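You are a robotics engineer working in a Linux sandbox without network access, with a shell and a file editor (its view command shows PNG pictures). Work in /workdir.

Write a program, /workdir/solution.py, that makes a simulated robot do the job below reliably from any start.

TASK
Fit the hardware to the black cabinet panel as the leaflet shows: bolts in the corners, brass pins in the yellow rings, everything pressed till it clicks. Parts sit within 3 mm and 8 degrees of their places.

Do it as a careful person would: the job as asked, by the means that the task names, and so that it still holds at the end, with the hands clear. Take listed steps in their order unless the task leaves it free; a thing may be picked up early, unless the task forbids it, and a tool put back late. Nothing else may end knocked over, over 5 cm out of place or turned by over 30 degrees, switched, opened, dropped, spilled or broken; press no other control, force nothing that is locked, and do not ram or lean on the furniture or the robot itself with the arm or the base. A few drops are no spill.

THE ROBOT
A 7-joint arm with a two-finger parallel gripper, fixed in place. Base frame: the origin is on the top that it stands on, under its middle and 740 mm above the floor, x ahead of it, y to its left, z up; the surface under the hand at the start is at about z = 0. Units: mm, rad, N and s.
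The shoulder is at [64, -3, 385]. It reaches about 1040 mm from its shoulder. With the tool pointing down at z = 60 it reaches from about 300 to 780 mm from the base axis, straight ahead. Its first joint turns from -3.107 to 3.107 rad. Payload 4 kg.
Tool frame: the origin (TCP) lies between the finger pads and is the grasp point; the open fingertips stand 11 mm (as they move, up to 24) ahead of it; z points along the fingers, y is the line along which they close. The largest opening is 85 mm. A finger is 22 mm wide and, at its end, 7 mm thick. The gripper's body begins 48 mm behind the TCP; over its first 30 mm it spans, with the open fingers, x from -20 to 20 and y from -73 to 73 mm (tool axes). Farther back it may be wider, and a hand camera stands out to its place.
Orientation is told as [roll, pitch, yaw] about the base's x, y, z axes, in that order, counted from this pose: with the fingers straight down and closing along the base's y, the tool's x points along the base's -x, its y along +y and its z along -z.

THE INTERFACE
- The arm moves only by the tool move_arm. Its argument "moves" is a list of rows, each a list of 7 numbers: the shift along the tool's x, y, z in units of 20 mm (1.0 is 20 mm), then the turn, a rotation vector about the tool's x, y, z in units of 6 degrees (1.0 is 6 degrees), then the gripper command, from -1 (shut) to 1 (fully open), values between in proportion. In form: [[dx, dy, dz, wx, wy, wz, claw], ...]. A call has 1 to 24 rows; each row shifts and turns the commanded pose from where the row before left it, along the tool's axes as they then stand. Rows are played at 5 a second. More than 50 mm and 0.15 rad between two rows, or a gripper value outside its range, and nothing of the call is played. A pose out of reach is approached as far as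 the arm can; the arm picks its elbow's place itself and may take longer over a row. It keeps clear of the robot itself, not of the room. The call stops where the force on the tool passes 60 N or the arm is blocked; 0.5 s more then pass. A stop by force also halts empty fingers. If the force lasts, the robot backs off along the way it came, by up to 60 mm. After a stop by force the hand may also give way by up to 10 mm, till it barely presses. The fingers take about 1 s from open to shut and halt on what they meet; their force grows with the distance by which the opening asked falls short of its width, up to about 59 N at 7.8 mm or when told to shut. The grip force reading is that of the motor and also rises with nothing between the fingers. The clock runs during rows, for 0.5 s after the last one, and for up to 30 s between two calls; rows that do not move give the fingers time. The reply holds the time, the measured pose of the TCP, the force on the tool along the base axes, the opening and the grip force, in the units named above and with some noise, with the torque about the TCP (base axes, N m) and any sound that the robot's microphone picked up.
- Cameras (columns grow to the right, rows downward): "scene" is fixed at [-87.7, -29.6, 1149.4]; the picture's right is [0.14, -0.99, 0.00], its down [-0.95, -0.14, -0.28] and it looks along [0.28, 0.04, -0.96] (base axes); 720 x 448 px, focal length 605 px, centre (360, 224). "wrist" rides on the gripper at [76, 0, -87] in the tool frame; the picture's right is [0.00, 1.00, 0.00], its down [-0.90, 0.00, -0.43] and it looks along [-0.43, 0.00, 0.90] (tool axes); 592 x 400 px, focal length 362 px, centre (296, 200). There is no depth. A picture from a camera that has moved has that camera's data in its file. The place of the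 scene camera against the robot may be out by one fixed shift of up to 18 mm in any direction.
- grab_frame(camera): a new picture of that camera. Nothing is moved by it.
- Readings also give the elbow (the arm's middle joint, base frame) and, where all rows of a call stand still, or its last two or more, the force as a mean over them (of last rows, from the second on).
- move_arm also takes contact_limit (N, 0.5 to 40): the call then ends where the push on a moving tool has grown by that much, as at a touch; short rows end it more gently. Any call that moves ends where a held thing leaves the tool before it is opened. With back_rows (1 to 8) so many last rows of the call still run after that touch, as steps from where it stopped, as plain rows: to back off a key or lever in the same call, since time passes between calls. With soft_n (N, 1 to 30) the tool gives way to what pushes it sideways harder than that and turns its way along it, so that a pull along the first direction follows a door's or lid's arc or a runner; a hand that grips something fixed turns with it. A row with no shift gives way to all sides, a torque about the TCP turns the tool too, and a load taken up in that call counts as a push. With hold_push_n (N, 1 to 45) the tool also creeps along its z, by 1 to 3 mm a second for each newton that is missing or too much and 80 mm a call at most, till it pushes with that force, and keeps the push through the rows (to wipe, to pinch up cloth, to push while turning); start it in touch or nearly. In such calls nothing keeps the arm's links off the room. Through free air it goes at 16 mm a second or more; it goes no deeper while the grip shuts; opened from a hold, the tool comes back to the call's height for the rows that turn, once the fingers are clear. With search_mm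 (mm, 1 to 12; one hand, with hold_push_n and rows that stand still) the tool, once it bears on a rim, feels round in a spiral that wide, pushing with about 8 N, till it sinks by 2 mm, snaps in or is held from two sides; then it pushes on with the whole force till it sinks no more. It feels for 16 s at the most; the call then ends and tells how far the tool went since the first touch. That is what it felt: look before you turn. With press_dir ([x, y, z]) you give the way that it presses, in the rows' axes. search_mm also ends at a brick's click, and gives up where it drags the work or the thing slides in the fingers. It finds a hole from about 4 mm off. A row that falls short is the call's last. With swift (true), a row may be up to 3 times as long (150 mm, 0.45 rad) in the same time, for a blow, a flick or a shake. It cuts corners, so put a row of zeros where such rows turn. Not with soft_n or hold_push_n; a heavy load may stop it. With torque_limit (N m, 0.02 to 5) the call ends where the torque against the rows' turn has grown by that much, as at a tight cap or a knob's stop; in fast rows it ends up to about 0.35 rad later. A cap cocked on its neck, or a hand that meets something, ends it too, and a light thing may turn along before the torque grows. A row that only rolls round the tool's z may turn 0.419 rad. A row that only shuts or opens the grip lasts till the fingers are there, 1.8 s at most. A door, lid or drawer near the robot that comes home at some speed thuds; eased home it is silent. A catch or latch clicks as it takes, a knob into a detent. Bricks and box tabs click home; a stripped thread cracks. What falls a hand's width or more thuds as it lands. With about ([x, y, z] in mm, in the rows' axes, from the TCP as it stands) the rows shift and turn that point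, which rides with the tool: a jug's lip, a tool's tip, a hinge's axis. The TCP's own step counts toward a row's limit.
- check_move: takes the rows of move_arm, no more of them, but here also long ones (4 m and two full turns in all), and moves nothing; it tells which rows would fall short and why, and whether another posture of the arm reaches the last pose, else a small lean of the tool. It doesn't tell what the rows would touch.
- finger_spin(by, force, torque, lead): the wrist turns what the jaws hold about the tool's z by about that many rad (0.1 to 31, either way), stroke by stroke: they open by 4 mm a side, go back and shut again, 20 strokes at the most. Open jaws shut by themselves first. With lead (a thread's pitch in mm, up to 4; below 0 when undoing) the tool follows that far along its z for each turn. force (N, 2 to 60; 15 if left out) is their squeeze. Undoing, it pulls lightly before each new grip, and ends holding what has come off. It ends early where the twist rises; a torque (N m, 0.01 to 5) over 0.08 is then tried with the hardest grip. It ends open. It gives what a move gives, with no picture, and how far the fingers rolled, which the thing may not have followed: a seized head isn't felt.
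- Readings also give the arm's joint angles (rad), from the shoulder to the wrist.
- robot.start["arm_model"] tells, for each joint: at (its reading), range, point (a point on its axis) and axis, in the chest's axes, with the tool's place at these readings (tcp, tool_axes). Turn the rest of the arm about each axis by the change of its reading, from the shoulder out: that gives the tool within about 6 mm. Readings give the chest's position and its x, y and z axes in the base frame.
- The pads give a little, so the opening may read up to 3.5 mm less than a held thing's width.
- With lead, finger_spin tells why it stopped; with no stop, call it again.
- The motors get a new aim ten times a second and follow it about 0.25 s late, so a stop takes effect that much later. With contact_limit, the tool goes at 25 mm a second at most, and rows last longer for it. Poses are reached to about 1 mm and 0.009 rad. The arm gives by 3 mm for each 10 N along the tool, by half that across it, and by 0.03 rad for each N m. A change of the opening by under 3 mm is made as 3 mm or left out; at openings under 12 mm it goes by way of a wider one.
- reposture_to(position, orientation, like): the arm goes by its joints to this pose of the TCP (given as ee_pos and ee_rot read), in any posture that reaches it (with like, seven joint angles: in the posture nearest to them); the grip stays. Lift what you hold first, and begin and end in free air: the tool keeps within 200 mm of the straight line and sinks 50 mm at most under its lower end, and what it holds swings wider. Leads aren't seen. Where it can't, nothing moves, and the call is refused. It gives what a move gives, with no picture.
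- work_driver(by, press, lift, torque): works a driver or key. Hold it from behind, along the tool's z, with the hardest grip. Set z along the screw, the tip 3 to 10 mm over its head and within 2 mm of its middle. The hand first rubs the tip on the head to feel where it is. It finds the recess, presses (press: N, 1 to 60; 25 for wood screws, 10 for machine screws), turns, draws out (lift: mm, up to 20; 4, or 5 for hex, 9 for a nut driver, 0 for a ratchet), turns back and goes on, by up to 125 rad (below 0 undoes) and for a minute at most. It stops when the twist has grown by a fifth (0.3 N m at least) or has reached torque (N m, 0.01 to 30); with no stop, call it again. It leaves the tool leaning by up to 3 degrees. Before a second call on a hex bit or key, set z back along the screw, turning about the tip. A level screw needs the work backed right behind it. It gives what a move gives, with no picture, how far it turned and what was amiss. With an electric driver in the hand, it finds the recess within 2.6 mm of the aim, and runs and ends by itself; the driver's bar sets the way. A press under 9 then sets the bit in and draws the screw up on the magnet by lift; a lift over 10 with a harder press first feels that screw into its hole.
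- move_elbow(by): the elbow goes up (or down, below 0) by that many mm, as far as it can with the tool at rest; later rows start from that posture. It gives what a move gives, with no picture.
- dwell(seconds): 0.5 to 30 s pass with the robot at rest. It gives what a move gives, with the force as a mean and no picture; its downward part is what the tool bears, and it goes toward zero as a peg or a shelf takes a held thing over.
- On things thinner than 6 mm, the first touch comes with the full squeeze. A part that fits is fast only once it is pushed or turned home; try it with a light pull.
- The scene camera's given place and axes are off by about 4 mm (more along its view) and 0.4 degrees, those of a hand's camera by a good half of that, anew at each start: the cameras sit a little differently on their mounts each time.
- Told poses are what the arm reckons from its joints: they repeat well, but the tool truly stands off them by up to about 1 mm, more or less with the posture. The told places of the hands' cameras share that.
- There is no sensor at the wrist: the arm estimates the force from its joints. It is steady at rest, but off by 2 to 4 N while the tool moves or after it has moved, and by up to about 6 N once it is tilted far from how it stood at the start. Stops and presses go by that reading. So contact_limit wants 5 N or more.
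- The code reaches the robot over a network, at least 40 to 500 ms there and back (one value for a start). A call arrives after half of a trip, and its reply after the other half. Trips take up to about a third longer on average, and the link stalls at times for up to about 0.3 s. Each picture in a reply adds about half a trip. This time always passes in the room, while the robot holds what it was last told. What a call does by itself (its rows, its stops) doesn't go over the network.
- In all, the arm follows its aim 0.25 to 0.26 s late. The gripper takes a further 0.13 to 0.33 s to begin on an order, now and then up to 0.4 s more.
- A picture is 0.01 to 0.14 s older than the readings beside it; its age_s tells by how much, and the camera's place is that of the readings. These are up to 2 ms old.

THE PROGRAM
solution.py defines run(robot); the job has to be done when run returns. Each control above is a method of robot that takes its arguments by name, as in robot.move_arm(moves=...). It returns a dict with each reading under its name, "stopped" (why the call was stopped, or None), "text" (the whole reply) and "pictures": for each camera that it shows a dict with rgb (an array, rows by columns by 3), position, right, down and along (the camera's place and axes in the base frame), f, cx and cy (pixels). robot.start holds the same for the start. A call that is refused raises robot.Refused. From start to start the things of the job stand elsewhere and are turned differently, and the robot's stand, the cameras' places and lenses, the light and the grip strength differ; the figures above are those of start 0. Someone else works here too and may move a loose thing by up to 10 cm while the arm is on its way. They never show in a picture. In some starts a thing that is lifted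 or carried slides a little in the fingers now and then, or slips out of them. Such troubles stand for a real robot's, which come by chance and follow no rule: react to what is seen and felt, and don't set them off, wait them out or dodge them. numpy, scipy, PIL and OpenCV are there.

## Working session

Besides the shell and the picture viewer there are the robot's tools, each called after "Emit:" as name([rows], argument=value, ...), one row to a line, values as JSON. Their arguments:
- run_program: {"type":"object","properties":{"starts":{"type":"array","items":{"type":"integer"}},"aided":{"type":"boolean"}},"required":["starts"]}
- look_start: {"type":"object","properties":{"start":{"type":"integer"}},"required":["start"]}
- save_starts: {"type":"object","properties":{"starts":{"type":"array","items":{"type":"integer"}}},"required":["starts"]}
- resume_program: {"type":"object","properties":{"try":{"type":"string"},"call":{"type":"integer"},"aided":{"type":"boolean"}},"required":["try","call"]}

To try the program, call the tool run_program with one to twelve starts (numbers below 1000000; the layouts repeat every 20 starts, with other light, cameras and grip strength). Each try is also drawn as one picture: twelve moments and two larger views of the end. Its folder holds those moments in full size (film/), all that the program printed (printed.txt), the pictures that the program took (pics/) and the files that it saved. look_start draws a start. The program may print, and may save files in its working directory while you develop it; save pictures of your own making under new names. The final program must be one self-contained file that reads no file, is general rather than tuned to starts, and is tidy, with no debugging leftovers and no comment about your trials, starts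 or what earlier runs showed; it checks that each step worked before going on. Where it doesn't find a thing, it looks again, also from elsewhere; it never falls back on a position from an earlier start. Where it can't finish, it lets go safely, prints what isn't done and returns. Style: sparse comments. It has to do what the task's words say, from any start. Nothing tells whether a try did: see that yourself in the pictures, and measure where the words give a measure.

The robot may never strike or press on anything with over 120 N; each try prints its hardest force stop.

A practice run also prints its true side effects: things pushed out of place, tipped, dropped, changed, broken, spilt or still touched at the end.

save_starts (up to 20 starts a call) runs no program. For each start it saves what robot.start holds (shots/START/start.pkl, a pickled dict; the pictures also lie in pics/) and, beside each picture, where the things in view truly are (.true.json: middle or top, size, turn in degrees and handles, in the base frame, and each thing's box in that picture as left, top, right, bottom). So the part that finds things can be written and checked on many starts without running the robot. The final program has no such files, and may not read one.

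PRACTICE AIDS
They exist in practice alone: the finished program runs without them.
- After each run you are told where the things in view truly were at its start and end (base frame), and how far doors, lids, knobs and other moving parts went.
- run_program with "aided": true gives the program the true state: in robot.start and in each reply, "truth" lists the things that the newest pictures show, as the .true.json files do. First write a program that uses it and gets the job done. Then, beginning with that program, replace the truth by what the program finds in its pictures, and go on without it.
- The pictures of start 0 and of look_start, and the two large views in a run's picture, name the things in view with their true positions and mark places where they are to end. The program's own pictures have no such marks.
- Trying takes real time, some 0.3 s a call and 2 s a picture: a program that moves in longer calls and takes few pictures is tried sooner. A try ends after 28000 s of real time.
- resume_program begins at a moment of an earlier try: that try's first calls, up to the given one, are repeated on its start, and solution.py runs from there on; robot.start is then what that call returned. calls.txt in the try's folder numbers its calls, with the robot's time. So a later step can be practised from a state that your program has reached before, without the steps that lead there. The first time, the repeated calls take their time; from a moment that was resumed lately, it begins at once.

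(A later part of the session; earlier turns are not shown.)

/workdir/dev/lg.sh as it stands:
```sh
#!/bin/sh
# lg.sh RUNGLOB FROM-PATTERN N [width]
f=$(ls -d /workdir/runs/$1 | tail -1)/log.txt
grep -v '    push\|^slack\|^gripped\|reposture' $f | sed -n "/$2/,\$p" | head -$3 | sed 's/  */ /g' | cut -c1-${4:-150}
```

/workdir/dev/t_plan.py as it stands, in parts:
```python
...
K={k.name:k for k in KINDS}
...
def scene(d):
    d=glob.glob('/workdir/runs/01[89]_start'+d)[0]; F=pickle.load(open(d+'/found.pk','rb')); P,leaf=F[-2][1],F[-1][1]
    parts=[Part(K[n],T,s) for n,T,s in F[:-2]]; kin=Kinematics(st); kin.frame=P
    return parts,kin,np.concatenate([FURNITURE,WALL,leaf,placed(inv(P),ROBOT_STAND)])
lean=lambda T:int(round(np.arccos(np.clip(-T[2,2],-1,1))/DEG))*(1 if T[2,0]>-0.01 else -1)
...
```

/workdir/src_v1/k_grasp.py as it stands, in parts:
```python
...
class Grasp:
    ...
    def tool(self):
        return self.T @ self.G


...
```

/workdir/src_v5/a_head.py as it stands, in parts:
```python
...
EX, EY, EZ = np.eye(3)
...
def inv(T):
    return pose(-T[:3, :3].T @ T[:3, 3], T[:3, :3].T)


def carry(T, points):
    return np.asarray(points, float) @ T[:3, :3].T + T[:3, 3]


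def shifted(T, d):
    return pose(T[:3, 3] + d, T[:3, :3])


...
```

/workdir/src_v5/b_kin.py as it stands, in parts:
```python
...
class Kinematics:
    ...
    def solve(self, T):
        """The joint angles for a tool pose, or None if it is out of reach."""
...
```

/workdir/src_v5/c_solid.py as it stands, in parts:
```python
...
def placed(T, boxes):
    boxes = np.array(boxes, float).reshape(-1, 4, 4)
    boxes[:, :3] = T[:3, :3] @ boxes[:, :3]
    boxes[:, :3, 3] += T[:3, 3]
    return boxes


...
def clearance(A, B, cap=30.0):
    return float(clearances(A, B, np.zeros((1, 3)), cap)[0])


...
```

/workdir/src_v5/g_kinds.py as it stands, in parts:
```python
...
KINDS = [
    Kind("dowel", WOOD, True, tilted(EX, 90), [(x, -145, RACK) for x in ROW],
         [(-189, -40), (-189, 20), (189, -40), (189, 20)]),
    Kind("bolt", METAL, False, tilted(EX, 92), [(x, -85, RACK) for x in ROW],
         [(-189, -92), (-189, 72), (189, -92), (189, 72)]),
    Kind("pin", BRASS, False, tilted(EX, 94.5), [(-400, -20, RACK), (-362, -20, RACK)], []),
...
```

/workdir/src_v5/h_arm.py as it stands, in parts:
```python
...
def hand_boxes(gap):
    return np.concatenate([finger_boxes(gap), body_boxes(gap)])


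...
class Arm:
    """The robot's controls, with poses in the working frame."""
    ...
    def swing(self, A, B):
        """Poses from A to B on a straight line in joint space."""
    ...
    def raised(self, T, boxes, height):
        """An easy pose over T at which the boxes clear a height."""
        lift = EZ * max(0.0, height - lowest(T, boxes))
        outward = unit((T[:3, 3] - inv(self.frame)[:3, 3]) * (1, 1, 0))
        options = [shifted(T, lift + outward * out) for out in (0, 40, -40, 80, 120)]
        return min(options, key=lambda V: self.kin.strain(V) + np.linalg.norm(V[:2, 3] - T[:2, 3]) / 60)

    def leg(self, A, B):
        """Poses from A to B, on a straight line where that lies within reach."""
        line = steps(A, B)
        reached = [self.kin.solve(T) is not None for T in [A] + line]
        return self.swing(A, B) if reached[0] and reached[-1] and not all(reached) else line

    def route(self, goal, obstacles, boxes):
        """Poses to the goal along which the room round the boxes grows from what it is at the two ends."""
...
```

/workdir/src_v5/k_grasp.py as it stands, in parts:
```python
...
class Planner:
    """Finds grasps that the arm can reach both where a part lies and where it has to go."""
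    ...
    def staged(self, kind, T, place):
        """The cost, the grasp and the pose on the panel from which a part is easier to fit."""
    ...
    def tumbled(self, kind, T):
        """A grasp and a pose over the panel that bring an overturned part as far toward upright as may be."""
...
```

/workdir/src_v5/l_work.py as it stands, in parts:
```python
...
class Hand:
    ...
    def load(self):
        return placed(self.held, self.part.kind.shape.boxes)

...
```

View /tmp/a.png

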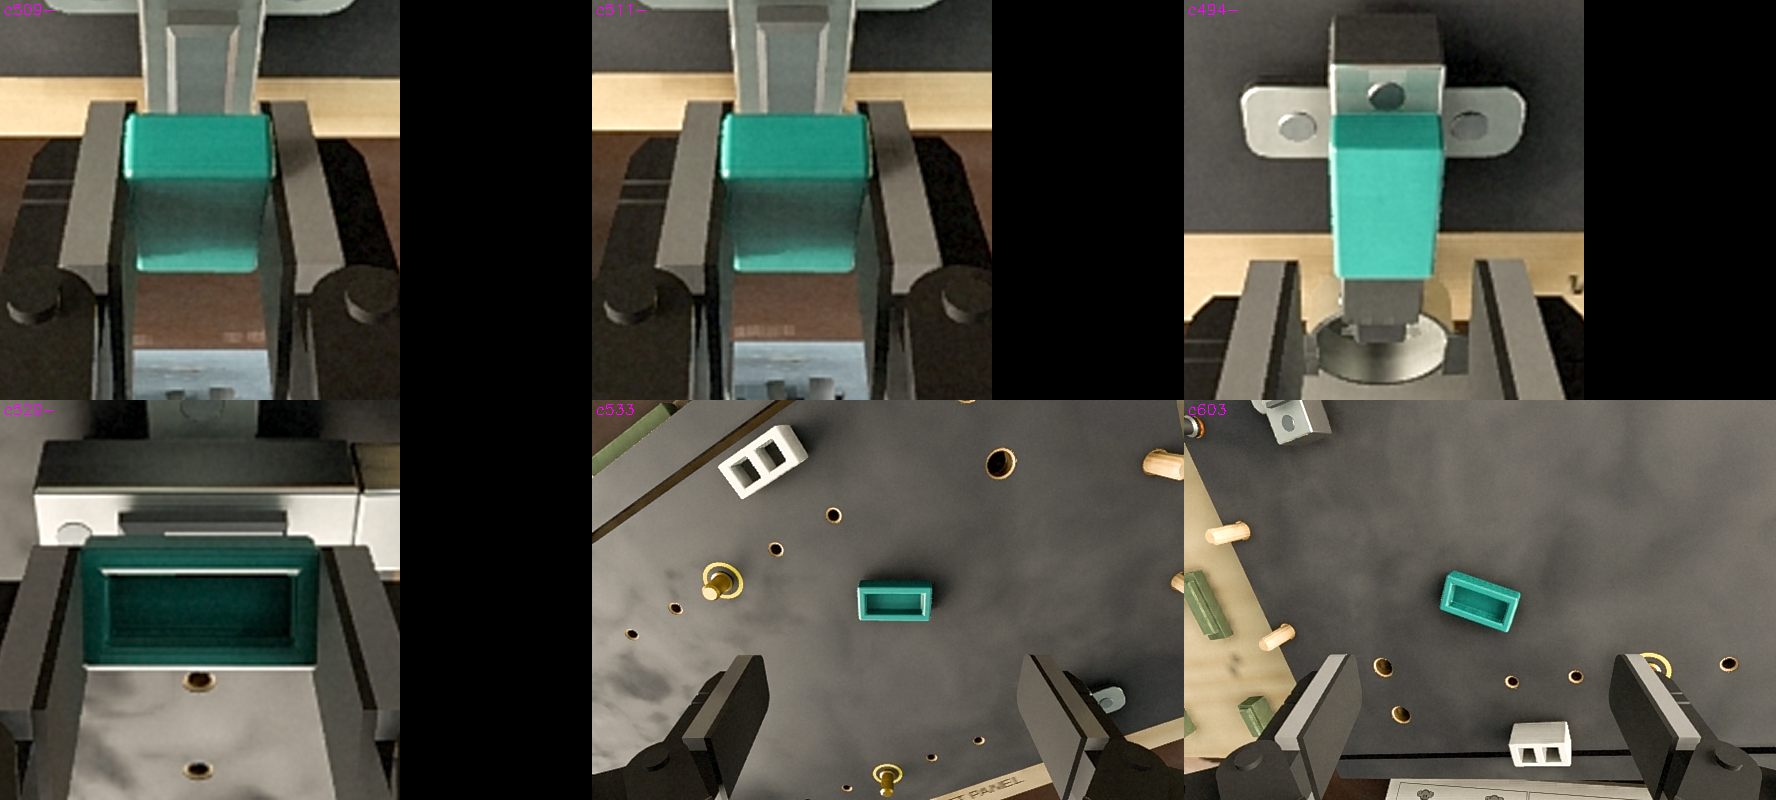

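```bash
cd /workdir; cat > dev/t_truth.py <<'E'
from lib import *
# usage: t_truth.py RUN name first last
d=glob.glob('/workdir/runs/'+sys.argv[1])[-1]; prev=None
for n in range(int(sys.argv[3]),int(sys.argv[4])+1):
    f=f'{d}/c{n:03d}.pkl'
    if not os.path.exists(f): continue
    o=pickle.load(open(f,'rb'))
    s=[(np.round(carry(inv(o['frame']),t['centre'])).astype(int).tolist(),t['tilt']) for t in o.get('truth') or [] if sys.argv[2] in t['name']]
    if s!=prev and s: print(n,s,'tool',np.round(o['T'][:3,3]).astype(int)); prev=s
E
python dev/t_truth.py 026_start308 'cabinet' 480 515; python dev/t_truth.py 026_start308 'door hinge' 480 515;  python - <<'E'
import pickle
o=pickle.load(open('/workdir/runs/026_start308/c500.pkl','rb')); print(set(t['name'] for t in o['truth']))
E
awk '$0 ~ /(49[7-9][0-9]|5[01][0-9][0-9])\.[0-9]/' runs/026_start308/calls.txt | cut -c1-140 | head -90
```

```text
483 [([0, -2, 24], 0)] tool [263  90  94]
495 [([0, -1, 24], 0)] tool [273  47  84]
480 [([-122, -123, 43], 0), ([278, -134, 32], 5)] tool [ 255 -141   85]
481 [([-122, -123, 43], 0), ([121, -123, 63], 1)] tool [121 -93  85]
482 [([-122, -123, 43], 0), ([122, -124, 43], 0)] tool [122 -94  94]
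494 [([-122, -122, 43], 0), ([122, -123, 43], 0)] tool [-123  -79  105]
510 [([-122, -123, 43], 0), ([122, -124, 43], 0)] tool [121 -84  86]
512 [([-122, -123, 45], 1), ([122, -124, 51], 1)] tool [75 26 81]
{'back panel clip', 'door hinge', 'cross plate', 'connecting bolt', 'wooden dowel', 'brass shelf pin', 'hinge cover'}
2255 4970.4 s move_arm
2256 4971.3 s move_arm
2257 4971.4 s grab_frame
2258 4973.5 s move_arm
2259 4977.2 s move_arm
2260 4977.4 s grab_frame
2261 4980.0 s move_arm
2262 4980.2 s grab_frame
2263 4985.1 s move_arm
2264 4991.0 s move_arm
2265 4992.2 s move_arm
2266 5011.7 s reposture_to
2267 5013.0 s move_arm
2268 5013.1 s grab_frame
2269 5014.8 s move_arm
2270 5015.8 s move_arm
2271 5017.4 s move_arm
2272 5018.6 s move_arm
2273 5022.3 s move_arm
2274 5023.8 s move_arm
2275 5025.0 s move_arm
2276 5025.9 s move_arm
2277 5027.8 s move_arm
2278 5032.3 s move_arm
2279 5033.2 s move_arm
2280 5035.6 s reposture_to
2281 5036.4 s move_arm
2282 5036.6 s grab_frame
2283 5038.1 s move_arm
2284 5038.2 s grab_frame
2285 5039.7 s move_arm
2286 5039.9 s grab_frame
2287 5041.7 s move_arm
2288 5041.8 s grab_frame
2289 5046.6 s move_arm
2290 5046.8 s grab_frame
2291 5050.5 s move_arm
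2292 5050.6 s grab_frame
2293 5055.6 s move_arm
2294 5059.2 s move_arm
2295 5060.3 s move_arm
2296 5062.9 s reposture_to
2297 5064.1 s move_arm
2298 5064.3 s grab_frame
2299 5066.0 s move_arm
2300 5066.9 s move_arm
2301 5068.8 s move_arm
2302 5070.1 s move_arm
2303 5075.9 s move_arm
2304 5079.3 s move_arm
2305 5079.5 s grab_frame
2306 5081.7 s move_arm
2307 5082.5 s move_arm
2308 5083.4 s move_arm
2309 5084.2 s move_arm
2310 5085.0 s move_arm
2311 5086.3 s move_arm
2312 5087.1 s move_arm
2313 5089.1 s move_arm
2314 5095.3 s move_arm
2315 5100.7 s move_arm
2316 5103.3 s move_arm
2317 5103.4 s grab_frame
2318 5107.6 s move_arm
2319 5107.7 s grab_frame
2320 5110.3 s move_arm
2321 5115.5 s move_arm
2322 5116.7 s move_arm
2323 5119.5 s reposture_to
2324 5120.6 s move_arm
2325 5120.7 s grab_frame
2326 5122.3 s move_arm
2327 5123.3 s move_arm
2328 5124.7 s move_arm
2329 5126.0 s move_arm
2330 5130.9 s move_arm
2331 5132.1 s move_arm
2332 5135.5 s reposture_to
2333 5136.8 s move_arm
2334 5136.9 s grab_frame
2335 5138.4 s move_arm
2336 5139.2 s move_arm
2337 5140.1 s move_arm
2338 5140.9 s move_arm
2339 5141.8 s move_arm
2340 5142.6 s move_arm
2341 5143.4 s move_arm
2342 5144.3 s move_arm
2343 5145.2 s move_arm
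2344 5146.0 s move_arm
```

```bash
cd /workdir; cat dev/t_plan.py dev/data.py; ls shots | head -50; dev/lg.sh 026_start309 'DROP clip .-174' 70 130 | grep -v '^locate\|^plan'
```

```text
from data import *
K={k.name:k for k in KINDS}
st=pickle.load(open(sorted(glob.glob('/workdir/shots/*/start.pkl'))[0],'rb'))
def scene(d):
    d=glob.glob('/workdir/runs/01[89]_start'+d)[0]; F=pickle.load(open(d+'/found.pk','rb')); P,leaf=F[-2][1],F[-1][1]
    parts=[Part(K[n],T,s) for n,T,s in F[:-2]]; kin=Kinematics(st); kin.frame=P
    return parts,kin,np.concatenate([FURNITURE,WALL,leaf,placed(inv(P),ROBOT_STAND)])
lean=lambda T:int(round(np.arccos(np.clip(-T[2,2],-1,1))/DEG))*(1 if T[2,0]>-0.01 else -1)
if __name__=='__main__':
  for d in sys.argv[1:]:
    parts,kin,fixed=scene(d); t=time.time(); line=d
    for kind in KINDS:
        line+=' '+kind.name[:2]+kind.name[6:8].strip()+':'
        todo=[p for p in parts if p.kind is kind]
        for place in kind.places:
            opts=[]
            for part in todo:
                pl=Planner(kin,np.concatenate([fixed]+[p.boxes for p in parts if p is not part]))
                c,g=pl.direct(kind,part.T,place); s=' %.1f'%c if g else ' '
                if g is not None:
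                    a,b=lean(g.tool),lean(pl.seat(kind,place,g.G,g.width)[1]@g.G)
                    if abs(a)>26 or abs(b)>26: s+='(%d,%d)'%(a,b)
                if c>4.5:
                    c2,g,T=pl.staged(kind,part.T,place); s+='>%.1f'%c2; c=min(c,c2)
                    if g is None: s+=str(np.round(part.middle).astype(int)).replace(' ','_')
                    elif apart(g.tool,g.T@g.G)[1]>0.01 or g.width not in [h.width for h in HOLDS[kind.name]]: s+='r%.0f/%.0f'%(g.width,apart(g.tool,g.T@g.G)[1]/DEG)
                opts.append((c,s,part))
            if not opts: continue
            c,s,part=min(opts,key=lambda o:o[0]); todo.remove(part); line+=s
            part.T=place
    print(line,'%.0fs'%(time.time()-t),flush=True)
from lib import *
NAMES={'wooden dowel':'dowel','connecting bolt':'bolt','brass shelf pin':'pin','back panel clip':'clip','cross plate':'plate','door hinge':'hinge','hinge cover':'hinge cover','wall hanger':'hanger','hanger cover':'hanger cover'}
def survey(d):
    V=[view_of(f) for f in sorted(glob.glob(d+'/s[0-9]*.pkl'))]
    if 'frame' in V[0].o: P=V[0].o['frame']
    else:
        P,M,_=pickle.load(open('/tmp/cal.pkl','rb'))[d]; V=[v.settle(P,M) for v in V]
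    T=[]
    for v in V:
        for o in v.o.get('truth',[]):
            if o['name'] in NAMES:
                p=carry(inv(P),o['centre'])
                if not any(np.linalg.norm(p-t[1])<1.5 for t in T): T.append((NAMES[o['name']],p,o['yaw']-heading(P[:,0])/DEG,o['tilt']))
    return V,T,P
0
1
10
11
12
13
14
15
16
17
18
19
2
3
4
5
6
7
8
9
DROP clip [-174.8 32.7 131.3]
TROUBLE dropped on purpose
found [('clip', [-117, 56, 43], 0.86)]
missing []
pick clip w 28/37 lean 60 cost 3.0 seen 0.79 of 0.77 moved [-0.4 0.0 0.2] 0.3 deg c338
TROUBLE there is no free way
pick clip w 28/37 lean 60 cost 3.0 seen 0.80 of 0.69 moved [-0.2 0.3 0.2] 0.1 deg c341
TROUBLE there is no free way
holes 12
 ! 3197.1 [-167.5 103.2 157.4] [ 2.0 -0.0 -0.0] ['out of reach, approached as far as the arm can: row 5 (row 5: joint 7 at its end
pick clip w 28/37 lean 60 cost 3.0 seen 0.75 of 0.71 moved [-0.2 0.2 0.1] 0.3 deg c345
TROUBLE there is no free way
pick clip w 28/37 lean 60 cost 3.0 seen 0.76 of 0.70 moved [-0.3 0.1 0.1] 0.2 deg c348
TROUBLE there is no free way
pick clip w 28/37 lean 60 cost 3.0 seen 0.78 of 0.71 moved [-0.2 0.4 0.1] 0.2 deg c351
TROUBLE there is no free way
pick clip w 28/37 lean 60 cost 3.0 seen 0.74 of 0.70 moved [0.1 0.4 0.2] 0.5 deg c354
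TROUBLE there is no free way
holes 12
found [('clip', [163, 98, 46], 0.28), ('hanger', [-284, 45, 58], 0.28)]
found [('clip', [176, 98, 50], 0.28)]
found [('clip', [188, 98, 45], 0.28)]
found [('hanger', [-434, 158, 18], 0.58), ('clip', [-111, 62, 40], 0.75)]
missing []
pick clip w 28/37 lean 60 cost 3.0 seen 0.80 of 0.78 moved [-0.0 0.6 0.2] 0.2 deg c418
TROUBLE there is no free way
pick clip w 28/37 lean 60 cost 3.0 seen 0.76 of 0.72 moved [0.4 0.3 0.1] 0.0 deg c421
TROUBLE there is no free way
pick clip w 28/37 lean 70 cost 3.4 seen 0.71 of 0.67 moved [0.2 0.0 0.1] 0.5 deg c424
inhand 0.26>0.67 [ 0.3 -0.3 1.2] [ 0.0 0.5 -0.1] truth [ 1.3 -1.1 1.8] tilt 1 yaw 0 c425
poke floor -1.5 lean -21 [-0.6 -0.3 10.6] 0.006 [ 2.0 -0.0 2.0]
blocked at 7.3 F 13
poke floor -1.5 lean -21 [ 0.1 -0.1 10.6] 0.009 [2.0 1.0 2.0]
 ! 3939.5 [-111.2 84.0 63.4] [ 2.0 -2.0 20.0] ['heard: snap']
entered to -1.6 F 18
stands clip 0.67 [-1.3 -0.3 -0.1] tilt 1.0 truth [-0.0 -0.2 0.5] tilt 0 yaw 0 c426
===== clip [55.0 98.0] 3942.8 cpu 1158
pick clip w 28/37 lean 40 cost 3.3 seen 0.76 of 0.70 moved [-0.0 -0.5 0.2] 0.2 deg c429
DROP clip [-36.2 56.0 99.7]
TROUBLE dropped on purpose
found [('clip', [-41, 39, 40], 0.77)]
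missing []
pick clip w 28/37 lean -30 cost 3.2 seen 0.77 of 0.75 moved [ 0.5 -0.1 -0.2] 0.1 deg c436
inhand 0.39>0.77 [0.4 0.3 0.5] [0.0 0.8 0.2] truth [-0.1 -0.1 0.7] tilt 0 yaw 150 c437
```

```bash
cd /workdir; cat src/i_find.py
```

```text
# ---------------------------------------------------------------- finding parts

SURE, CLOSE_ENOUGH, AT_HOME, DOUBTFUL = 0.45, 0.36, 0.28, 0.2


def ramp(x, low, high):
    return np.clip((x - low) / (high - low), 0, 1)


def colour_cast(views):
    """The panel's tint against its green, which is taken for the tint of the light."""
    spots = np.array([(x, y, PANEL) for x in range(-150, 151, 20) for y in range(-60, 41, 20)])
    seen = np.concatenate([sample(view.soft, view.project(spots))[view.sees(spots)] for view in views]) + 4
    return np.median(np.log(seen / seen[:, 1:2]), axis=0).astype(np.float32)


def colours(rgb, cast):
    """How pale, wooden, brassy, teal and like bare metal these pixels look; metal may mirror the table."""
    r, g, b = np.moveaxis(rgb * np.exp(-cast * (1 - (rgb[..., 1:2] / 255) ** 2)), -1, 0)
    lit = ramp(g, 35, 65)
    pale = ramp(np.maximum(r, g) - b, 16 + 0.1 * g, 6 + 0.05 * g) * ramp(g - r, 12 + 0.2 * g, 6 + 0.12 * g) * lit
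    wood = ramp(r - b, 12, 26) * ramp(r - g, 2, 10) * ramp(g, 50, 90) * ramp((g - b) / (g + 20), 0.5, 0.38)
    brass = ramp((g - b) / (g + 20), 0.22, 0.4) * ramp(r - g, -4, 6) * ramp(g, 25, 55)
    teal = ramp(g - r, 12, 30) * ramp(b - r, 5, 20) * ramp(g - b, -15, -3)
    metal = np.maximum(pale, 0.5 * lit * ramp(g - r, 4 + 0.05 * g, 0.01 * g))
    return np.stack([pale, wood, brass, teal, metal], -1).astype(np.float32)


def standing_out(view, size):
    """How much brighter in red or darker in green each pixel is than what lies around it."""
    red, green = view.soft[..., 0], view.soft[..., 1]
    disk = cv2.getStructuringElement(cv2.MORPH_ELLIPSE, (size, size))
    brighter = cv2.morphologyEx(red, cv2.MORPH_TOPHAT, disk) / (red + 20)
    darker = cv2.morphologyEx(green, cv2.MORPH_BLACKHAT, disk) / (green + 20)
    return np.maximum(ramp(brighter, 0.02, 0.1), 0.6 * ramp(darker, 0.03, 0.1))


def furniture_edges(view):
    """The pixel places and normals of the furniture's edges in a view, with a tree of the places."""
    if view.furniture is None:
        _, _, uv, normals, _ = FIXED.edges(np.eye(4), view)
        uv, normals = (np.vstack([rows, np.zeros((3, 2))]) for rows in (uv, normals))
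        view.furniture = uv, normals, cKDTree(uv)
    return view.furniture


def support(shape, T, views, boxes=()):
    """How well the views show the shape's edges, from 0 to 1; those that the furniture explains count little."""
    screens = box_planes(boxes) if len(boxes) else None
    offsets = np.arange(-7, 8) / 2
    total, count = 0.0, 1e-6
    for view in views:
        _, _, uv, normal, weight = shape.edges(T, view, screens)
        if len(uv):
            shown = (edge_peaks(view, uv, normal, offsets) * np.exp(-0.5 * (offsets / 0.8) ** 2)).max(axis=1)
            places, normals, tree = furniture_edges(view)
            distance, k = tree.query(uv, 3)
            known = ((distance < 6) & (np.abs(np.sum((places[k] - uv[:, None]) * normals[k], axis=2)) < 2.5)
                     & (np.abs(np.sum(normals[k] * normal[:, None], axis=2)) > 0.93)).any(axis=1)
            total += weight @ np.where(known, np.minimum(shown, 0.35), shown)
            count += weight.sum()
    return total / count


class Relief:
    """Edges and colours of several views, laid on a stack of levels over a patch of the table."""

    CELL, RISE, LEVELS, WAYS = 1.5, 4.0, 14, 6

    def __init__(self, views, cast, low, high):
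        self.low = np.asarray(low, float) - 75
        self.size = w, h = tuple(int(n) for n in (np.asarray(high) + 75 - self.low) / self.CELL)
        self.maps = np.zeros((self.WAYS + 5, self.LEVELS, h, w), np.uint8)
        layers = [self.features(view, cast) for view in views]
        for level in range(self.LEVELS):
            total, z = np.zeros((3, h, w, 4), np.uint16), (level + 0.5) * self.RISE
            for view, groups in zip(views, layers):
                rim = (view.on_level((CORNERS[::2, :2] + 1) * view.centre, z)[:, :2] - self.low) / self.CELL
                (x0, y0), (x1, y1) = np.clip([rim.min(axis=0), rim.max(axis=0)], 0, self.size).astype(int)
                K = np.array([[view.f, 0, view.centre[0]], [0, view.f, view.centre[1]], [0, 0, 1]])
                corner = np.append(self.low + np.array([x0, y0]) * self.CELL, z)
                H = K @ view.C[:3, :3].T @ np.column_stack([EX * self.CELL, EY * self.CELL, corner - view.eye])
                for k, group in enumerate(groups if x1 > x0 and y1 > y0 else ()):
                    total[k, y0:y1, x0:x1] += cv2.warpPerspective(
                        group, H, (int(x1 - x0), int(y1 - y0)), flags=cv2.INTER_LINEAR | cv2.WARP_INVERSE_MAP)
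            scale = np.float32(255) / np.maximum(total[2, ..., 3], 3)
            for k in range(self.WAYS + 5):
                self.maps[k, level] = total[k // 4, ..., k % 4] * scale
        self.busy = self.maps[:self.WAYS].max(axis=0)
        x, y = np.meshgrid(np.arange(w), np.arange(h))
        self.places = np.dstack([x, y]) * self.CELL + self.low
        self.inside = ((self.places >= low) & (self.places <= np.asarray(high) - 2)).all(axis=2)
        self.ground = ground(self.places[::2, ::2]).repeat(2, axis=0).repeat(2, axis=1)[:h, :w]

    def features(self, view, cast):
        cosine, sine = cv2.split(view.slopes)
        slope = np.hypot(cosine, sine) + 1e-6
        middle = view.on_level(view.centre, BOARD)
        scale = view.f / np.linalg.norm(view.eye - middle)
        maps = []
        uv, normals, _ = furniture_edges(view)
        for angle in np.arange(self.WAYS) * np.pi / self.WAYS:
            tx, ty = unit(view.project(middle + (np.cos(angle), np.sin(angle), 0)) - view.centre).tolist()
            across = np.maximum(cosine * (ty ** 2 - tx ** 2) - sine * (2 * tx * ty), 0)
            new = np.ones_like(slope)
            u, v = np.round(uv[np.abs(normals @ (tx, ty)) < 0.55]).astype(int).T
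            new[v, u] = 0.35
            maps.append(across ** 2 / (slope * (slope + 0.8)) * cv2.erode(new, np.ones((4, 4))))
        tints = colours(view.soft, cast)
        tints[..., WOOD] *= standing_out(view, int(8 * scale) * 2 + 1)
        if scale > 1.7:
            maps = [cv2.dilate(layer, cv2.getStructuringElement(cv2.MORPH_CROSS, (3, 3))) for layer in maps]
        u, v = np.meshgrid(np.arange(slope.shape[1]), np.arange(slope.shape[0]))
        ray = unit(view.on_level(np.dstack([u, v]), BOARD) - view.eye)
        weight = (255 * view.free * np.maximum(ray[..., 2] ** 8, 0.03)).astype(np.float32)
        layers = [(layer * weight + 0.5).astype(np.uint8) for layer in maps + list(cv2.split(tints)) + [1]]
        return [cv2.merge(layers[k:k + 4]) for k in (0, 4, 8)]

    def leave_out(self, parts):
        free = self.inside.astype(np.uint8)
        for part in parts:
            for piece in part.kind.shape.pieces:
                outline = np.round((carry(part.T, piece)[:, :2] - self.low) / self.CELL).astype(np.int32)
                cv2.fillConvexPoly(free, cv2.convexHull(outline), 0)
        self.inside = free > 0

    def index(self, channel, points):
        x, y = np.round(points[..., :2] / self.CELL).astype(int).T
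        level = np.clip(points[..., 2] // self.RISE, 0, self.LEVELS - 1).astype(int).T
        return (((channel.T * self.LEVELS + level) * self.size[1] + y) * self.size[0] + x).T

    def search(self, kind, lie, most):
        """The likeliest poses of a part that lies in a given way, as pairs of score and pose."""
        T = kind.resting(lie, 0, 0, 0, 0)
        edges, angles, skin = top_view(kind.shape, T)
        period = np.pi if np.allclose(np.abs(lie[2]).max(), 1, atol=1e-3) and kind.twin and (
            kind.round or abs(lie[2, 2]) > 0.9) else 2 * np.pi
        yaws = np.linspace(0, period, int(period * kind.shape.radius / 3.5) + 6, endpoint=False)
        spins = np.array([turn(EZ * yaw) for yaw in yaws]).transpose(0, 2, 1)
        ways = np.round((angles + yaws[:, None]) * self.WAYS / np.pi).astype(int) % self.WAYS
        flat_maps, found = self.maps.ravel(), []
        reach = np.ones((int(kind.shape.radius / self.CELL) + 1,) * 2, np.uint8)
        for level in (TABLE, BOARD, RACK, PANEL):
            near = cv2.dilate((self.ground == level).astype(np.uint8), reach if level < RACK else None) > 0
            layer = min(int((level + skin[:, 2].mean()) // self.RISE), self.LEVELS - 1)
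            seeds = near & self.inside & (self.ground < level + 16)
            seeds &= cv2.blur(self.maps[self.WAYS + kind.colour, layer], (4, 4)) > 70
            seeds &= cv2.blur(self.busy[layer], (2 * len(reach) + 1,) * 2) > 25
            seeds[::2, ::2] = seeds[1::2, 1::2] = False
            seeds = np.flatnonzero(seeds)
            best = np.zeros(len(seeds))
            best_yaw = np.zeros(len(seeds))
            for yaw, at_edges, at_skin in zip(yaws, self.index(ways, edges @ spins + EZ * level), self.index(
                    np.array(self.WAYS + kind.colour), skin @ spins + EZ * level)):
                k = np.nonzero(flat_maps[seeds + at_edges[::4, None]].mean(axis=0) > 50)[0]
                score = (flat_maps[seeds[k] + at_edges[:, None]].mean(axis=0) / 255
                         * np.sqrt(flat_maps[seeds[k] + at_skin[:, None]].mean(axis=0) / 255))
                better = score > best[k]
                best[k[better]], best_yaw[k[better]] = score[better], yaw
            places = self.places.reshape(-1, 2)[seeds]
            for _ in range(most if len(seeds) else 0):
                k = np.argmax(best)
                if best[k] < 0.16:
                    break
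                found.append((best[k], kind.resting(lie, *places[k], level, best_yaw[k])))
                best[np.linalg.norm(places - places[k], axis=1) < 0.5 * kind.shape.radius] = 0
        return found


def spread_evenly(weights, count):
    return np.searchsorted(np.cumsum(weights), (np.arange(count) + 0.5) / count * np.sum(weights))


def seen_skin(shape, T, eye, count):
    """Points on the faces that show toward the eye."""
    ray = unit(carry(inv(T), eye) - shape.skin)
    weight = shape.skin_areas * np.maximum(np.sum(shape.skin_normals * ray, axis=1), 0)
    weight *= 0.2 + np.maximum(shape.skin_normals @ T[2, :3], 0) ** 2
    k = np.nonzero(weight > 1e-6)[0]
    k = k[~hidden(shape.skin[k], carry(inv(T), eye), shape.planes, shape.starts)]
    return carry(T, shape.skin[k[spread_evenly(weight[k], count)]])


def top_view(shape, T):
    """Edge points with their directions and face points of a shape as seen from above."""
    eye = np.array([0.0, 0.0, 2000.0])
    k, weight = shape.showing(carry(inv(T), eye))
    runs = shape.runs[k] @ T[:3, :3].T
    pick = spread_evenly(weight * np.linalg.norm(runs[:, :2], axis=1), 48)
    return carry(T, shape.points[k[pick]]), heading(runs[pick].T), seen_skin(shape, T, eye, 16)


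def in_sight(points, view, screens):
    return view.sees(points) & ~hidden(points, view.eye, *box_planes(screens), slack=0.7)


def clutter(shape, T, views, screens):
    """The share of a plain shape's faces on which the views show edges that it does not have."""
    slopes = []
    for view in views:
        faces = np.zeros(view.free.shape, np.uint8)
        for piece in shape.pieces:
            view.paint(faces, carry(T, piece), 1)
        for u, v in np.round(shape.edges(T, view)[2]).astype(int).tolist():
            cv2.circle(faces, (u, v), 4, 0, -1)
        v, u = np.nonzero(faces & view.free)
        top = carry(T, shape.corners)[:, 2].max()
        shown = in_sight(view.on_level(np.column_stack([u, v]), top), view, screens)
        slopes.extend(np.hypot(*view.slopes[v[shown], u[shown]].T))
    return float(np.mean(np.array(slopes or [0]) > 4))


def colour_match(kind, T, views, cast, screens):
    """How much of the part's face has its colour; a cover and a loose dowel also have to look plain."""
    inside, ripple = [], []
    for view in views:
        points = seen_skin(kind.shape, T, view.eye, 30)
        inside.extend(colours(sample(view.soft, view.project(points)), cast)[in_sight(points, view, screens), kind.colour])
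        if kind.colour == WOOD and not kind.stands(T, kind.homes + kind.places):
            facing = unit(carry(inv(T), view.eye) * (1, 1, 0)) * 3.9
            for angle in (0, 0.5, -0.5):
                line = carry(T, turn(EZ * angle) @ facing + np.outer(np.arange(-8, 15, 1.5), EZ))
                light = np.log(sample(view.soft[..., 1], view.project(line)) + 10)
                ripple.extend(np.minimum(np.abs(np.diff(light)), 0.15)[in_sight(line, view, screens)[1:]])
    plain = 1 - 0.55 * ramp(clutter(kind.shape, T, views, screens), 0.03, 0.15) if kind.hollow else 1.0
    return float(np.mean(inside or [0]) * ramp(np.mean(ripple or [0]), 0.075, 0.035) * plain)


def lift_of(kind, T):
    """How far the part is from resting on the furniture: above it, or sunk into it if below 0."""
    points = carry(T, kind.shape.points[::3])
    near = FURNITURE[(np.abs(FURNITURE[:, :2, 3] - T[:2, 3]) < FURNITURE[:, 3, :2] + 100).all(axis=1)]
    out = (np.abs(points[:, None] - near[:, :3, 3]) - near[:, 3, :3]).max(axis=2).min(axis=1)
    in_bore = (BORES[:, 2] - np.linalg.norm(points[:, None, :2] - BORES[:, :2], axis=2)).max(axis=1)
    return float(np.maximum(out, np.minimum(in_bore, 0) - np.maximum(BOARD - points[:, 2], 0)).min())


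def nearest_rest(kind, T, within):
    """The pose of the part lying on level ground that is close to T, or None."""
    up, middle = T[2, :3], carry(T, kind.shape.middle)
    options = []
    for lie in kind.lies:
        for flip in (1, -1) if kind.twin else (1,):
            rest = lie[2] * (flip, flip, 1)
            if kind.round:
                rest = np.append(unit(up[:2] + 1e-9) * np.hypot(*rest[:2]), rest[2])
            options.append(rest)
    rest = max(options, key=lambda rest: rest @ up)
    if rest @ up < np.cos(within):
        return None
    R = T[:3, :3] @ turn(np.cross(rest, up) / np.sinc(np.arccos(min(rest @ up, 1)) / np.pi))
    low = middle[2] + ((kind.shape.corners - kind.shape.middle) @ R[2]).min()
    level = nearest_level(low)
    T = kind.resting(R, *middle[:2], level, 0)
    return T if abs(level - low) < 5 and abs(lift_of(kind, T)) < 1 else None


def examine(kind, guess, views, cast):
    """The part as the views show it near a guess, with a score from 0 to 1."""
    screens = nearby(FURNITURE, guess[:3, 3], kind.shape.radius + 50)
    level = stiffness((4, 4, 0.15), (0.006, 0.006, 0.3))
    T = fit(kind.shape, guess, views, stiffness(4, 0.25), screens)
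    score = support(kind.shape, T, views, screens)
    if kind.stands(T, kind.homes + kind.places):
        score *= 0.8 if kind.hollow and kind.stands(T, kind.places) else 1
        return Part(kind, T, score * np.sqrt(colour_match(kind, T, views, cast, screens)))
    score *= np.interp(lift_of(kind, T), [-6, -1.5, 1.5, 6], [0.3, 1, 1, 0.5])
    for start in (T, guess) if kind.round else (T,):
        rest = nearest_rest(kind, start, 25 * DEG if kind.round else 6 * DEG)
        if rest is not None:
            rest = fit(kind.shape, rest, views, level, screens, 3.0 if start is guess else 1.0)
            resting = support(kind.shape, rest, views, screens)
            if resting > score * (0.85 if kind.round else 0.95) and abs(lift_of(kind, rest)) < 1.5:
                T, score = rest, resting
    if (T[2, 2] < -0.5 and not kind.hollow) or (kind.round and abs(T[2, 2]) > 0.5):
        score *= 0.8
    return Part(kind, T, score * np.sqrt(colour_match(kind, T, views, cast, screens)))


def best_views(views, point, count=3):
    around = point + CORNERS[::2] * 12
    seeing = [view for view in views if view.sees(around).mean() > 0.6]
    return sorted(seeing, key=lambda view: np.linalg.norm((view.eye - point) * (2, 2, 1)))[:count]


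def overlap(part, others):
    """Whether the part takes up the room of another; on its place it may reach over the one under it."""
    if part.kind.stands(part.T, part.kind.places):
        return any(other.kind is part.kind and np.hypot(*(part.middle - other.middle)[:2]) < 8 for other in others)
    return any(np.linalg.norm(part.middle - other.middle) < part.kind.shape.radius + other.kind.shape.radius
               and clearance(part.boxes, other.boxes) < -2.5 for other in others)


def at_home(kind, home, views, cast):
    views = best_views(views, carry(home, kind.shape.middle))
    if not views:
        return Part(kind, home)
    screens = nearby(FURNITURE, home[:3, 3], kind.shape.radius + 50)
    T = fit(kind.shape, home, views, stiffness((1, 1, 0.5), 0.03), screens, 1.5)
    colour = colour_match(kind, T, views, cast, screens)
    return Part(kind, T, support(kind.shape, T, views, screens) * np.sqrt(colour))


def polish(part, views, cast):
    """The best fit near a part, also with the part turned end for end or tipped another way."""
    kind, dice = part.kind, np.random.default_rng(0)
    for n in range(20):
        middle, R = part.middle, part.T[:3, :3]
        if n < 6:
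            R = (turn(EZ * np.pi), turn(R[:, 1] * np.pi))[n % 2] @ R
            middle = middle + R[:, 2] * (0, 4, -4)[n // 2]
        else:
            R, middle = turn(dice.normal(0, 0.2, 3)) @ R, middle + dice.normal(0, 1.5, 3)
        rival = examine(kind, pose(middle - R @ kind.shape.middle, R), views, cast)
        if rival.score > part.score + 0.005:
            part = rival
    return part


def discover(views, cast, low, high, wanted, known, refuted=()):
    """The likeliest parts on a patch of the table, up to a wanted count of each kind, beside the known ones."""
    found, relief = [], None
    low, high = np.clip([low, high], *TABLE_TOP)

    def short(kind):
        return wanted.get(kind, 0) - sum(part.kind is kind for part in found)

    def new(part):
        return not overlap(part, known + found) and not any(
            other.kind is part.kind and np.linalg.norm(other.middle - part.middle) < 10 for other in refuted)

    def accept(candidates, least):
        for part in sorted(candidates, key=lambda part: -part.score):
            if part.score > least and short(part.kind) > 0 and new(part):
                found.append(part)

    kinds = sorted(wanted, key=lambda kind: -kind.shape.radius)
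    homes, places = ([(kind, T) for kind in kinds for T in getattr(kind, seats)
                      if (T[:2, 3] > low).all() and (T[:2, 3] < high).all()] for seats in ("homes", "places"))
    accept([at_home(kind, home, views, cast) for kind, home in homes], AT_HOME)
    accept([at_home(kind, T, views, cast) for kind, place in places for T in kind.started(place)], SURE)
    candidates = []
    for unusual, count in ((False, 50), (True, 50), (True, 700)):
        for kind in (kind for kind in kinds if short(kind) > 0):
            relief = relief or Relief(views, cast, low, high)
            relief.leave_out(known + found)
            guesses = [guess for lie in kind.lies + kind.all_lies * unusual for guess in relief.search(kind, lie, 25 + count // 10)]
            guesses = [(T, best_views(views, carry(T, kind.shape.middle))) for _, T in varied(kind, guesses, count)]
            rough = [(examine(kind, T, seeing, cast), seeing) for T, seeing in guesses if seeing]
            fine = []
            for part, seeing in sorted(rough, key=lambda pair: -pair[0].score):
                if part.score > 0.12 and len(fine) < short(kind) + 2 and new(part) and not overlap(part, fine):
                    fine.append(polish(part, seeing, cast))
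            candidates += fine
            accept(candidates, SURE)
    accept(candidates, DOUBTFUL)
    return found


def varied(kind, guesses, count):
    """The best guesses, with no more than a few on one spot."""
    kept, middles = [], np.zeros((0, 3))
    for score, T in sorted(guesses, key=lambda guess: -guess[0]):
        middle = carry(T, kind.shape.middle)
        if np.sum(np.linalg.norm(middles - middle, axis=1) < kind.shape.radius) < count ** 0.55 and len(kept) < count:
            kept.append((score, T))
            middles = np.vstack([middles, middle])
    return kept
```

```bash
cd /workdir; cat > dev/t_route.py <<'E'
from t_plan import *
def world(run,name,upto):
    d=glob.glob('/workdir/runs/'+run)[-1]; n=int(d.split('start')[1])%20
    parts,kin,fixed=scene(str(200+n)); o=pickle.load(open(f'{d}/{name}.pkl','rb')); kin.frame=o['frame']
    obs=[fixed]+[placed(p,k.shape.boxes) for k in KINDS[:upto] for p in k.places]
    items,c=pickle.load(open(f'{d}/{name}.ov','rb'))
    arm=Arm.__new__(Arm); arm.kin=kin; arm.frame=kin.frame
    return arm,np.concatenate(obs),K[items[-1][0]],items[-1][1],o
if __name__=='__main__':
  for run,name,upto in (('026_start309','c338',3),('026_start302','c503',5)):
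    arm,obs,kind,T,o=world(run,name,upto); pl=Planner(arm.kin,obs)
    c,g,rest=pl.staged(kind,T,kind.places[0])
    if g is None: g,rest=pl.tumbled(kind,T)
    arm.aim=shifted(g.tool,EZ*25); goal=shifted(rest,EZ*20)@g.G
    boxes=np.concatenate([hand_boxes(g.width),placed(inv(g.G),kind.shape.boxes)])
    print(run,c,lean(g.tool),g.tool[:3,3],g.tool[:3,2],o['T'][:3,2],goal[:3,3],goal[:3,2],arm.kin.solve(arm.aim),arm.kin.solve(goal))
    for height in (0,90,140,200,290,380):
        A,B=(arm.raised(T,boxes,height) if height else T for T in (arm.aim,goal))
        if arm.kin.solve(A) is None or arm.kin.solve(B) is None: print(height,'unreach'); continue
        path=arm.leg(arm.aim,A)+arm.swing(A,B)+arm.leg(B,goal) if height else arm.swing(A,B)
        print(height,[int(clearance(placed(T,boxes),obs)) for T in [arm.aim]+path])
    try: print(len(arm.route(goal,obs,boxes)))
    except Trouble as e: print(e)
E
cd dev; python t_route.py; grep -B12 -A3 'no free way' ../runs/026_start314/log.txt | cut -c1-150 | head -5;  grep -c 'no free way' ../runs/026_*/log.txt
```

```text
026_start309 2.4249196962478257 60 [-103.22   50.23   56.72] [-0.81  0.32 -0.5 ] [-0.8   0.32 -0.5 ] [-8.3  -0.62 80.85] [ 0.25 -0.43 -0.87] [ 0.11  1.32 -0.    2.45  0.89 -1.41  0.56] [ 0.56  0.94 -0.    1.75 -0.03  0.97 -0.02]
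0 [25, -12, -29, -39, -42, -41, -46, -44, -37, -34, -32, -33, -25, -2, 20]
90 [25, 30, 30, 23, -9, -29, -26, -34, -40, -40, -35, -29, -19, -20, 4, 30, 30, 20]
140 [25, 30, 30, 30, 30, 30, 17, -2, -12, -14, -16, -18, -13, 2, 15, 30, 30, 30, 30, 20]
200 [25, 30, 30, 30, 30, 30, 30, 27, 10, 0, -2, 1, 14, 30, 30, 30, 30, 30, 30, 30, 30, 30, 20]
290 [25, 5, -11, -28, -27, -28, -31, -30, -23, -25, -27, -18, 0, 15, 30, 30, 30, 30, 30, 30, 30, 30, 30, 30, 30, 30, 30, 30, 30, 30, 30, 30, 30, 30, 30, 30, 30, 30, 30, 30, 30, 30, 30, 30, 30, 30, 30, 20]
380 [25, 10, -4, -14, -21, -21, -17, -9, 2, 14, 30, 30, 30, 30, 30, 30, 30, 30, 30, 30, 30, 30, 30, 30, 30, 30, 30, 30, 30, 30, 30, 30, 30, 30, 30, 30, 30, 30, 30, 30, 30, 30, 30, 30, 30, 30, 20]
there is no free way
026_start302 inf -40 [216.1  -15.21  52.44] [ 0.52 -0.38 -0.76] [ 0.52 -0.39 -0.76] [-39.06 -32.86 123.45] [-0.84  0.48 -0.26] [-0.1   0.96 -0.    2.08  0.93  0.76  0.21] [-1.16  1.42 -0.    2.4  -1.23  0.98 -2.48]
0 [15, 7, 5, 0, -7, -6, 3, 14, 10, 5, 0, -7, -19, -27, -30, -29, -27, -31, -31, -32, -40, -42, -42, -41, -37, -32, -30, -20, -16, -25, -36, -36, -35, -31, -26, -19, -11, -4, 0, 4, 10, 16, 22, 28, 26, 23, 20, 20]
90 [15, 30, 30, 30, 30, 27, 23, 23, 26, 14, 0, -16, -18, -17, -16, -14, -13, -23, -27, -31, -34, -40, -42, -42, -43, -39, -34, -27, -20, -14, -14, -24, -32, -31, -30, -27, -23, -17, -10, -3, 0, 4, 9, 14, 20, 27, 30, 30, 30, 30, 20]
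140 [15, 30, 30, 30, 30, 30, 30, 30, 30, 30, 25, 25, 25, 26, 8, -10, -28, -42, -58, -59, -60, -43, -31, -27, -17, -6, -1, 3, 13, 12, 10, 11, 13, 16, 20, 21, 24, 29, 30, 30, 30, 30, 30, 30, 30, 30, 30, 30, 30, 30, 30, 30, 30, 30, 20]
200 unreach
290 unreach
380 [15, 30, 30, 30, 30, 30, 30, 30, 30, 30, 30, 30, 30, 30, 30, 30, 8, -16, -30, -25, -16, 1, 12, 18, 27, 30, 30, 30, 30, 30, 30, 30, 30, 30, 30, 30, 30, 30, 30, 30, 30, 30, 30, 30, 30, 30, 30, 30, 30, 30, 30, 30, 30, 30, 30, 30, 30, 30, 30, 30, 30, 30, 30, 30, 30, 30, 30, 30, 30, 30, 30, 30, 30, 29, 30, 30, 30, 30, 25, 21, 20]
there is no free way
../runs/026_start302/log.txt:1
../runs/026_start308/log.txt:0
../runs/026_start309/log.txt:9
../runs/026_start312/log.txt:0
../runs/026_start314/log.txt:0
../runs/026_start319/log.txt:0
```

```bash
cd /workdir; for s in 312 309 314 319 302; do echo "#### $s"; grep -v '    push\|^slack\|^gripped\|reposture' runs/026_start$s/log.txt | grep -B5 'met something\|did not find\|has moved' | grep '^pick\|^met\|^empty\|TROUBLE' | sed 's/  */ /g' | cut -c1-130; done
```

```text
#### 312
pick bolt w 8/17 lean 72 cost 4.2 seen 0.65 of 0.49 moved [0.5 1.4 0.0] 0.6 deg c185
met 1898.5 [ 72.9 -33.9 52.9] err [ 1.5 -9.3 3.0] 0.05 F [ 1.8 -20.6 13.3] gap 17.2 0.0 
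TROUBLE the fingers met something
pick bolt w 8/17 lean 72 cost 4.3 seen 0.66 of 0.52 moved [0.7 1.1 0.1] 0.3 deg c189
met 1938.8 [ 73.1 -33.8 53.1] err [ 2.6 -9.2 2.9] 0.055 F [ 0.7 -19.9 15.1] gap 16.4 0.1 
TROUBLE the fingers met something
pick bolt w 8/17 lean 72 cost 4.2 seen 0.66 of 0.56 moved [ 0.1 0.4 -0.1] 0.3 deg c201
met 2132.1 [ 49.9 -12.9 57.1] err [0.0 0.0 0.0] 0.0 F [ 2.9 -1.5 0.6] gap 16.4 0.0 stopped in row 1: the force on the tool changed
TROUBLE the fingers met something
#### 309
pick dowel w 8/17 lean 3 cost 2.2 seen 0.30 of 0.42 moved [-0.5 0.7 -0.0] 0.4 deg c094
empty 804.3 [-217.4 -57.2 51.8] err [-0.5 0.3 0.1] 0.006 F [ 1.1 1.1 -0.6] gap 16.7 0.1 
TROUBLE the fingers did not find the part
pick bolt w 8/17 lean 72 cost 4.4 seen 0.47 of 0.50 moved [ 0.4 -0.6 -0.1] 0.1 deg c220
met 2055.6 [-48.8 -15.7 56.9] err [0.0 0.0 0.0] 0.0 F [0.3 0.6 2.6] gap 16.7 0.1 stopped in row 1: the force on the tool changed b
TROUBLE the fingers met something
pick pin w 10/15 lean 0 cost 4.5 seen 0.69 of 0.63 moved [ 0.3 -0.3 0.1] 0.1 deg c244
met 2354.8 [-354.5 10.5 52.6] err [0.0 0.0 0.0] 0.0 F [2.8 0.8 1.7] gap 15.0 0.0 stopped in row 1: the force on the tool changed b
TROUBLE the fingers met something
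pick pin w 10/15 lean 0 cost 4.5 seen 0.69 of 0.66 moved [ 0.1 -0.3 0.0] 0.6 deg c247
met 2383.8 [-352.0 12.5 53.2] err [0.0 0.0 0.0] 0.0 F [0.6 1.3 1.9] gap 15.0 0.0 stopped in row 1: the force on the tool changed b
TROUBLE the fingers met something
pick pin w 10/15 lean 0 cost 5.8 seen 0.70 of 0.70 moved [0.1 0.4 0.1] 0.3 deg c250
met 2418.8 [-346.3 23.2 39.4] err [0.0 0.0 0.0] 0.0 F [3.1 0.1 0.9] gap 13.9 0.2 stopped in row 1: the held thing left the tool; t
TROUBLE the fingers met something
pick plate w 50/59 lean -40 cost 8.2 seen 0.68 of 0.53 moved [ 1.2 -0.7 0.0] 0.5 deg c468
empty 4478.9 [236.2 -83.9 47.8] err [2.2 0.4 3.5] 0.011 F [1.5 1.3 1.5] gap 59.5 0.0 
TROUBLE the fingers did not find the part
pick plate w 40/45 lean -40 cost 8.0 seen 0.67 of 0.52 moved [0.6 0.2 0.1] 0.1 deg c471
empty 4530.1 [243.5 -67.0 43.1] err [6.3 0.5 3.4] 0.006 F [1.1 2.7 0.8] gap 44.9 0.0 
TROUBLE the fingers did not find the part
#### 314
#### 319
pick bolt w 8/17 lean -9 cost 1.6 seen 0.62 of 0.48 moved [-1.5 3.1 0.3] 0.3 deg c120
TROUBLE the part has moved
pick bolt w 8/17 lean 72 cost 4.3 seen 0.59 of 0.50 moved [-0.7 0.3 -0.2] 0.7 deg c141
met 1253.5 [-53.4 13.8 54.9] err [ 4.8 -0.9 9.7] 0.089 F [ 9.6 -2.3 30.4] gap 16.4 0.0 
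TROUBLE the fingers met something
pick clip w 28/37 lean 10 cost 3.8 seen 0.79 of 0.66 moved [ 0.4 -0.8 -0.0] 0.3 deg c194
met 1935.2 [-127.9 147.8 39.0] err [0.0 0.0 0.0] 0.0 F [-0.5 0.3 -0.4] gap 37.1 0.6 stopped in row 1: the force on the tool change
TROUBLE the fingers met something
pick clip w 28/37 lean 10 cost 5.5 seen 0.76 of 0.71 moved [ 0.4 -0.4 -0.2] 0.4 deg c197
empty 1979.5 [-128.7 152.9 37.8] err [ 0.1 -0.0 -0.1] 0.002 F [1.7 0.6 0.0] gap 36.8 0.1 
TROUBLE the fingers did not find the part
#### 302
pick bolt w 8/17 lean 72 cost 4.2 seen 0.66 of 0.54 moved [ 0.3 -0.4 -0.1] 0.4 deg c132
met 1379.7 [-50.7 10.5 56.6] err [0.0 0.0 0.0] 0.0 F [-1.7 -2.4 -1.9] gap 16.5 0.0 stopped in row 1: the force on the tool changed
TROUBLE the fingers met something
```

```bash
cd /workdir; dev/lg.sh 026_start312 '===== hinge cover .122' 110 130 | grep -v '^poke\|^blocked\|^ ! \|^stopped'; grep -h 'DROP' runs/026_start312/log.txt | tr '\n' ' '
```

```text
===== hinge cover [122.0 -93.0] 4668.0 cpu 1240
locate hinge cover [279.8 93.8 31.6] 0.51 -> True [279.7 93.6 31.4] 0.68 tilt 4 views 574 575
plan hinge cover [279.7 93.6 31.4] 1.8 inf
pick hinge cover w 17/26 lean 4 cost 1.6 seen 0.60 of 0.68 moved [-0.5 0.7 -0.1] 0.2 deg c576
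DROP hinge cover [198.0 25.4 104.1]
TROUBLE dropped on purpose
found [('hinge cover', [154, 41, 37], 0.56)]
missing []
locate hinge cover [154.1 41.1 37.5] 0.56 -> True [154.1 41.3 38.6] 0.58 tilt 0 views 581 582
plan hinge cover [154.1 41.3 38.6] 1.8 inf
pick hinge cover w 17/26 lean 0 cost 1.6 seen 0.86 of 0.58 moved [-0.3 -0.0 -0.0] 0.2 deg c583
inhand 0.70>0.74 [-0.7 -0.0 0.9] [ 0.0 -0.5 0.0] truth None c584
inhand 0.61>0.75 [-0.5 -0.2 0.2] [-0.0 -0.5 -0.0] truth None c585
inhand 0.66>0.78 [-1.1 0.2 1.1] [ 0.0 -1.4 -0.0] truth None c586
TROUBLE the part does not go in
inhand 0.54>0.72 [0.2 0.4 0.1] [0.0 0.9 0.1] truth None c587
locate hinge cover [70.7 18.2 37.2] 0.58 -> True [72.8 18.5 37.5] 0.54 tilt 0 views 588 589
plan hinge cover [72.8 18.5 37.5] 1.7 inf
pick hinge cover w 17/26 lean 0 cost 1.5 seen 0.85 of 0.54 moved [-0.5 0.0 0.0] 0.4 deg c590
inhand 0.63>0.79 [-0.4 -0.0 0.3] [-0.0 1.3 -0.0] truth None c591
inhand 0.66>0.76 [ 0.4 -0.1 0.5] [-0.0 1.2 -0.0] truth None c592
inhand 0.77>0.79 [0.0 0.0 0.2] [ 0.0 0.4 -0.0] truth None c593
TROUBLE the part does not go in
inhand 0.61>0.79 [-0.9 0.2 -0.0] [ 0.0 -2.1 0.0] truth None c594
holes 10
locate hinge cover [ 0.1 -14.5 36.7] 0.54 -> True [ 0.6 -11.7 38.5] 0.60 tilt 2 views 596 597
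plan hinge cover [ 0.6 -11.7 38.5] 1.7 inf
pick hinge cover w 17/26 lean 2 cost 1.5 seen 0.84 of 0.60 moved [ 0.6 -0.2 -0.0] 0.2 deg c598
inhand 0.61>0.79 [0.1 0.1 0.6] [ 0.0 2.1 -0.1] truth None c599
inhand 0.73>0.76 [-0.2 0.0 0.6] [ 0.0 0.1 -0.1] truth None c600
inhand 0.53>0.77 [-0.3 0.1 -0.7] [ 0.0 0.8 -0.0] truth None c601
TROUBLE the part does not go in
DROP dowel [ 99.9  -6.5 162.5] DROP bolt [-224.8  -50.2  115.8] DROP bolt [-215.5   16.4  164.8] DROP pin [ -21.1 -110.3  144.0] DROP clip [-209.6   29.6  105.6] DROP clip [ -3.3 104.8 159.1] DROP plate [  50.9 -136.0  120.9] DROP plate [ -34.2 -120.8  162.5] DROP hinge [146.2 -70.1 104.0] DROP hinge [272.8 -22.2 127.7] DROP hinge cover [348.8  85.1 109.1] DROP hinge cover [198.0  25.4 104.1] 
```

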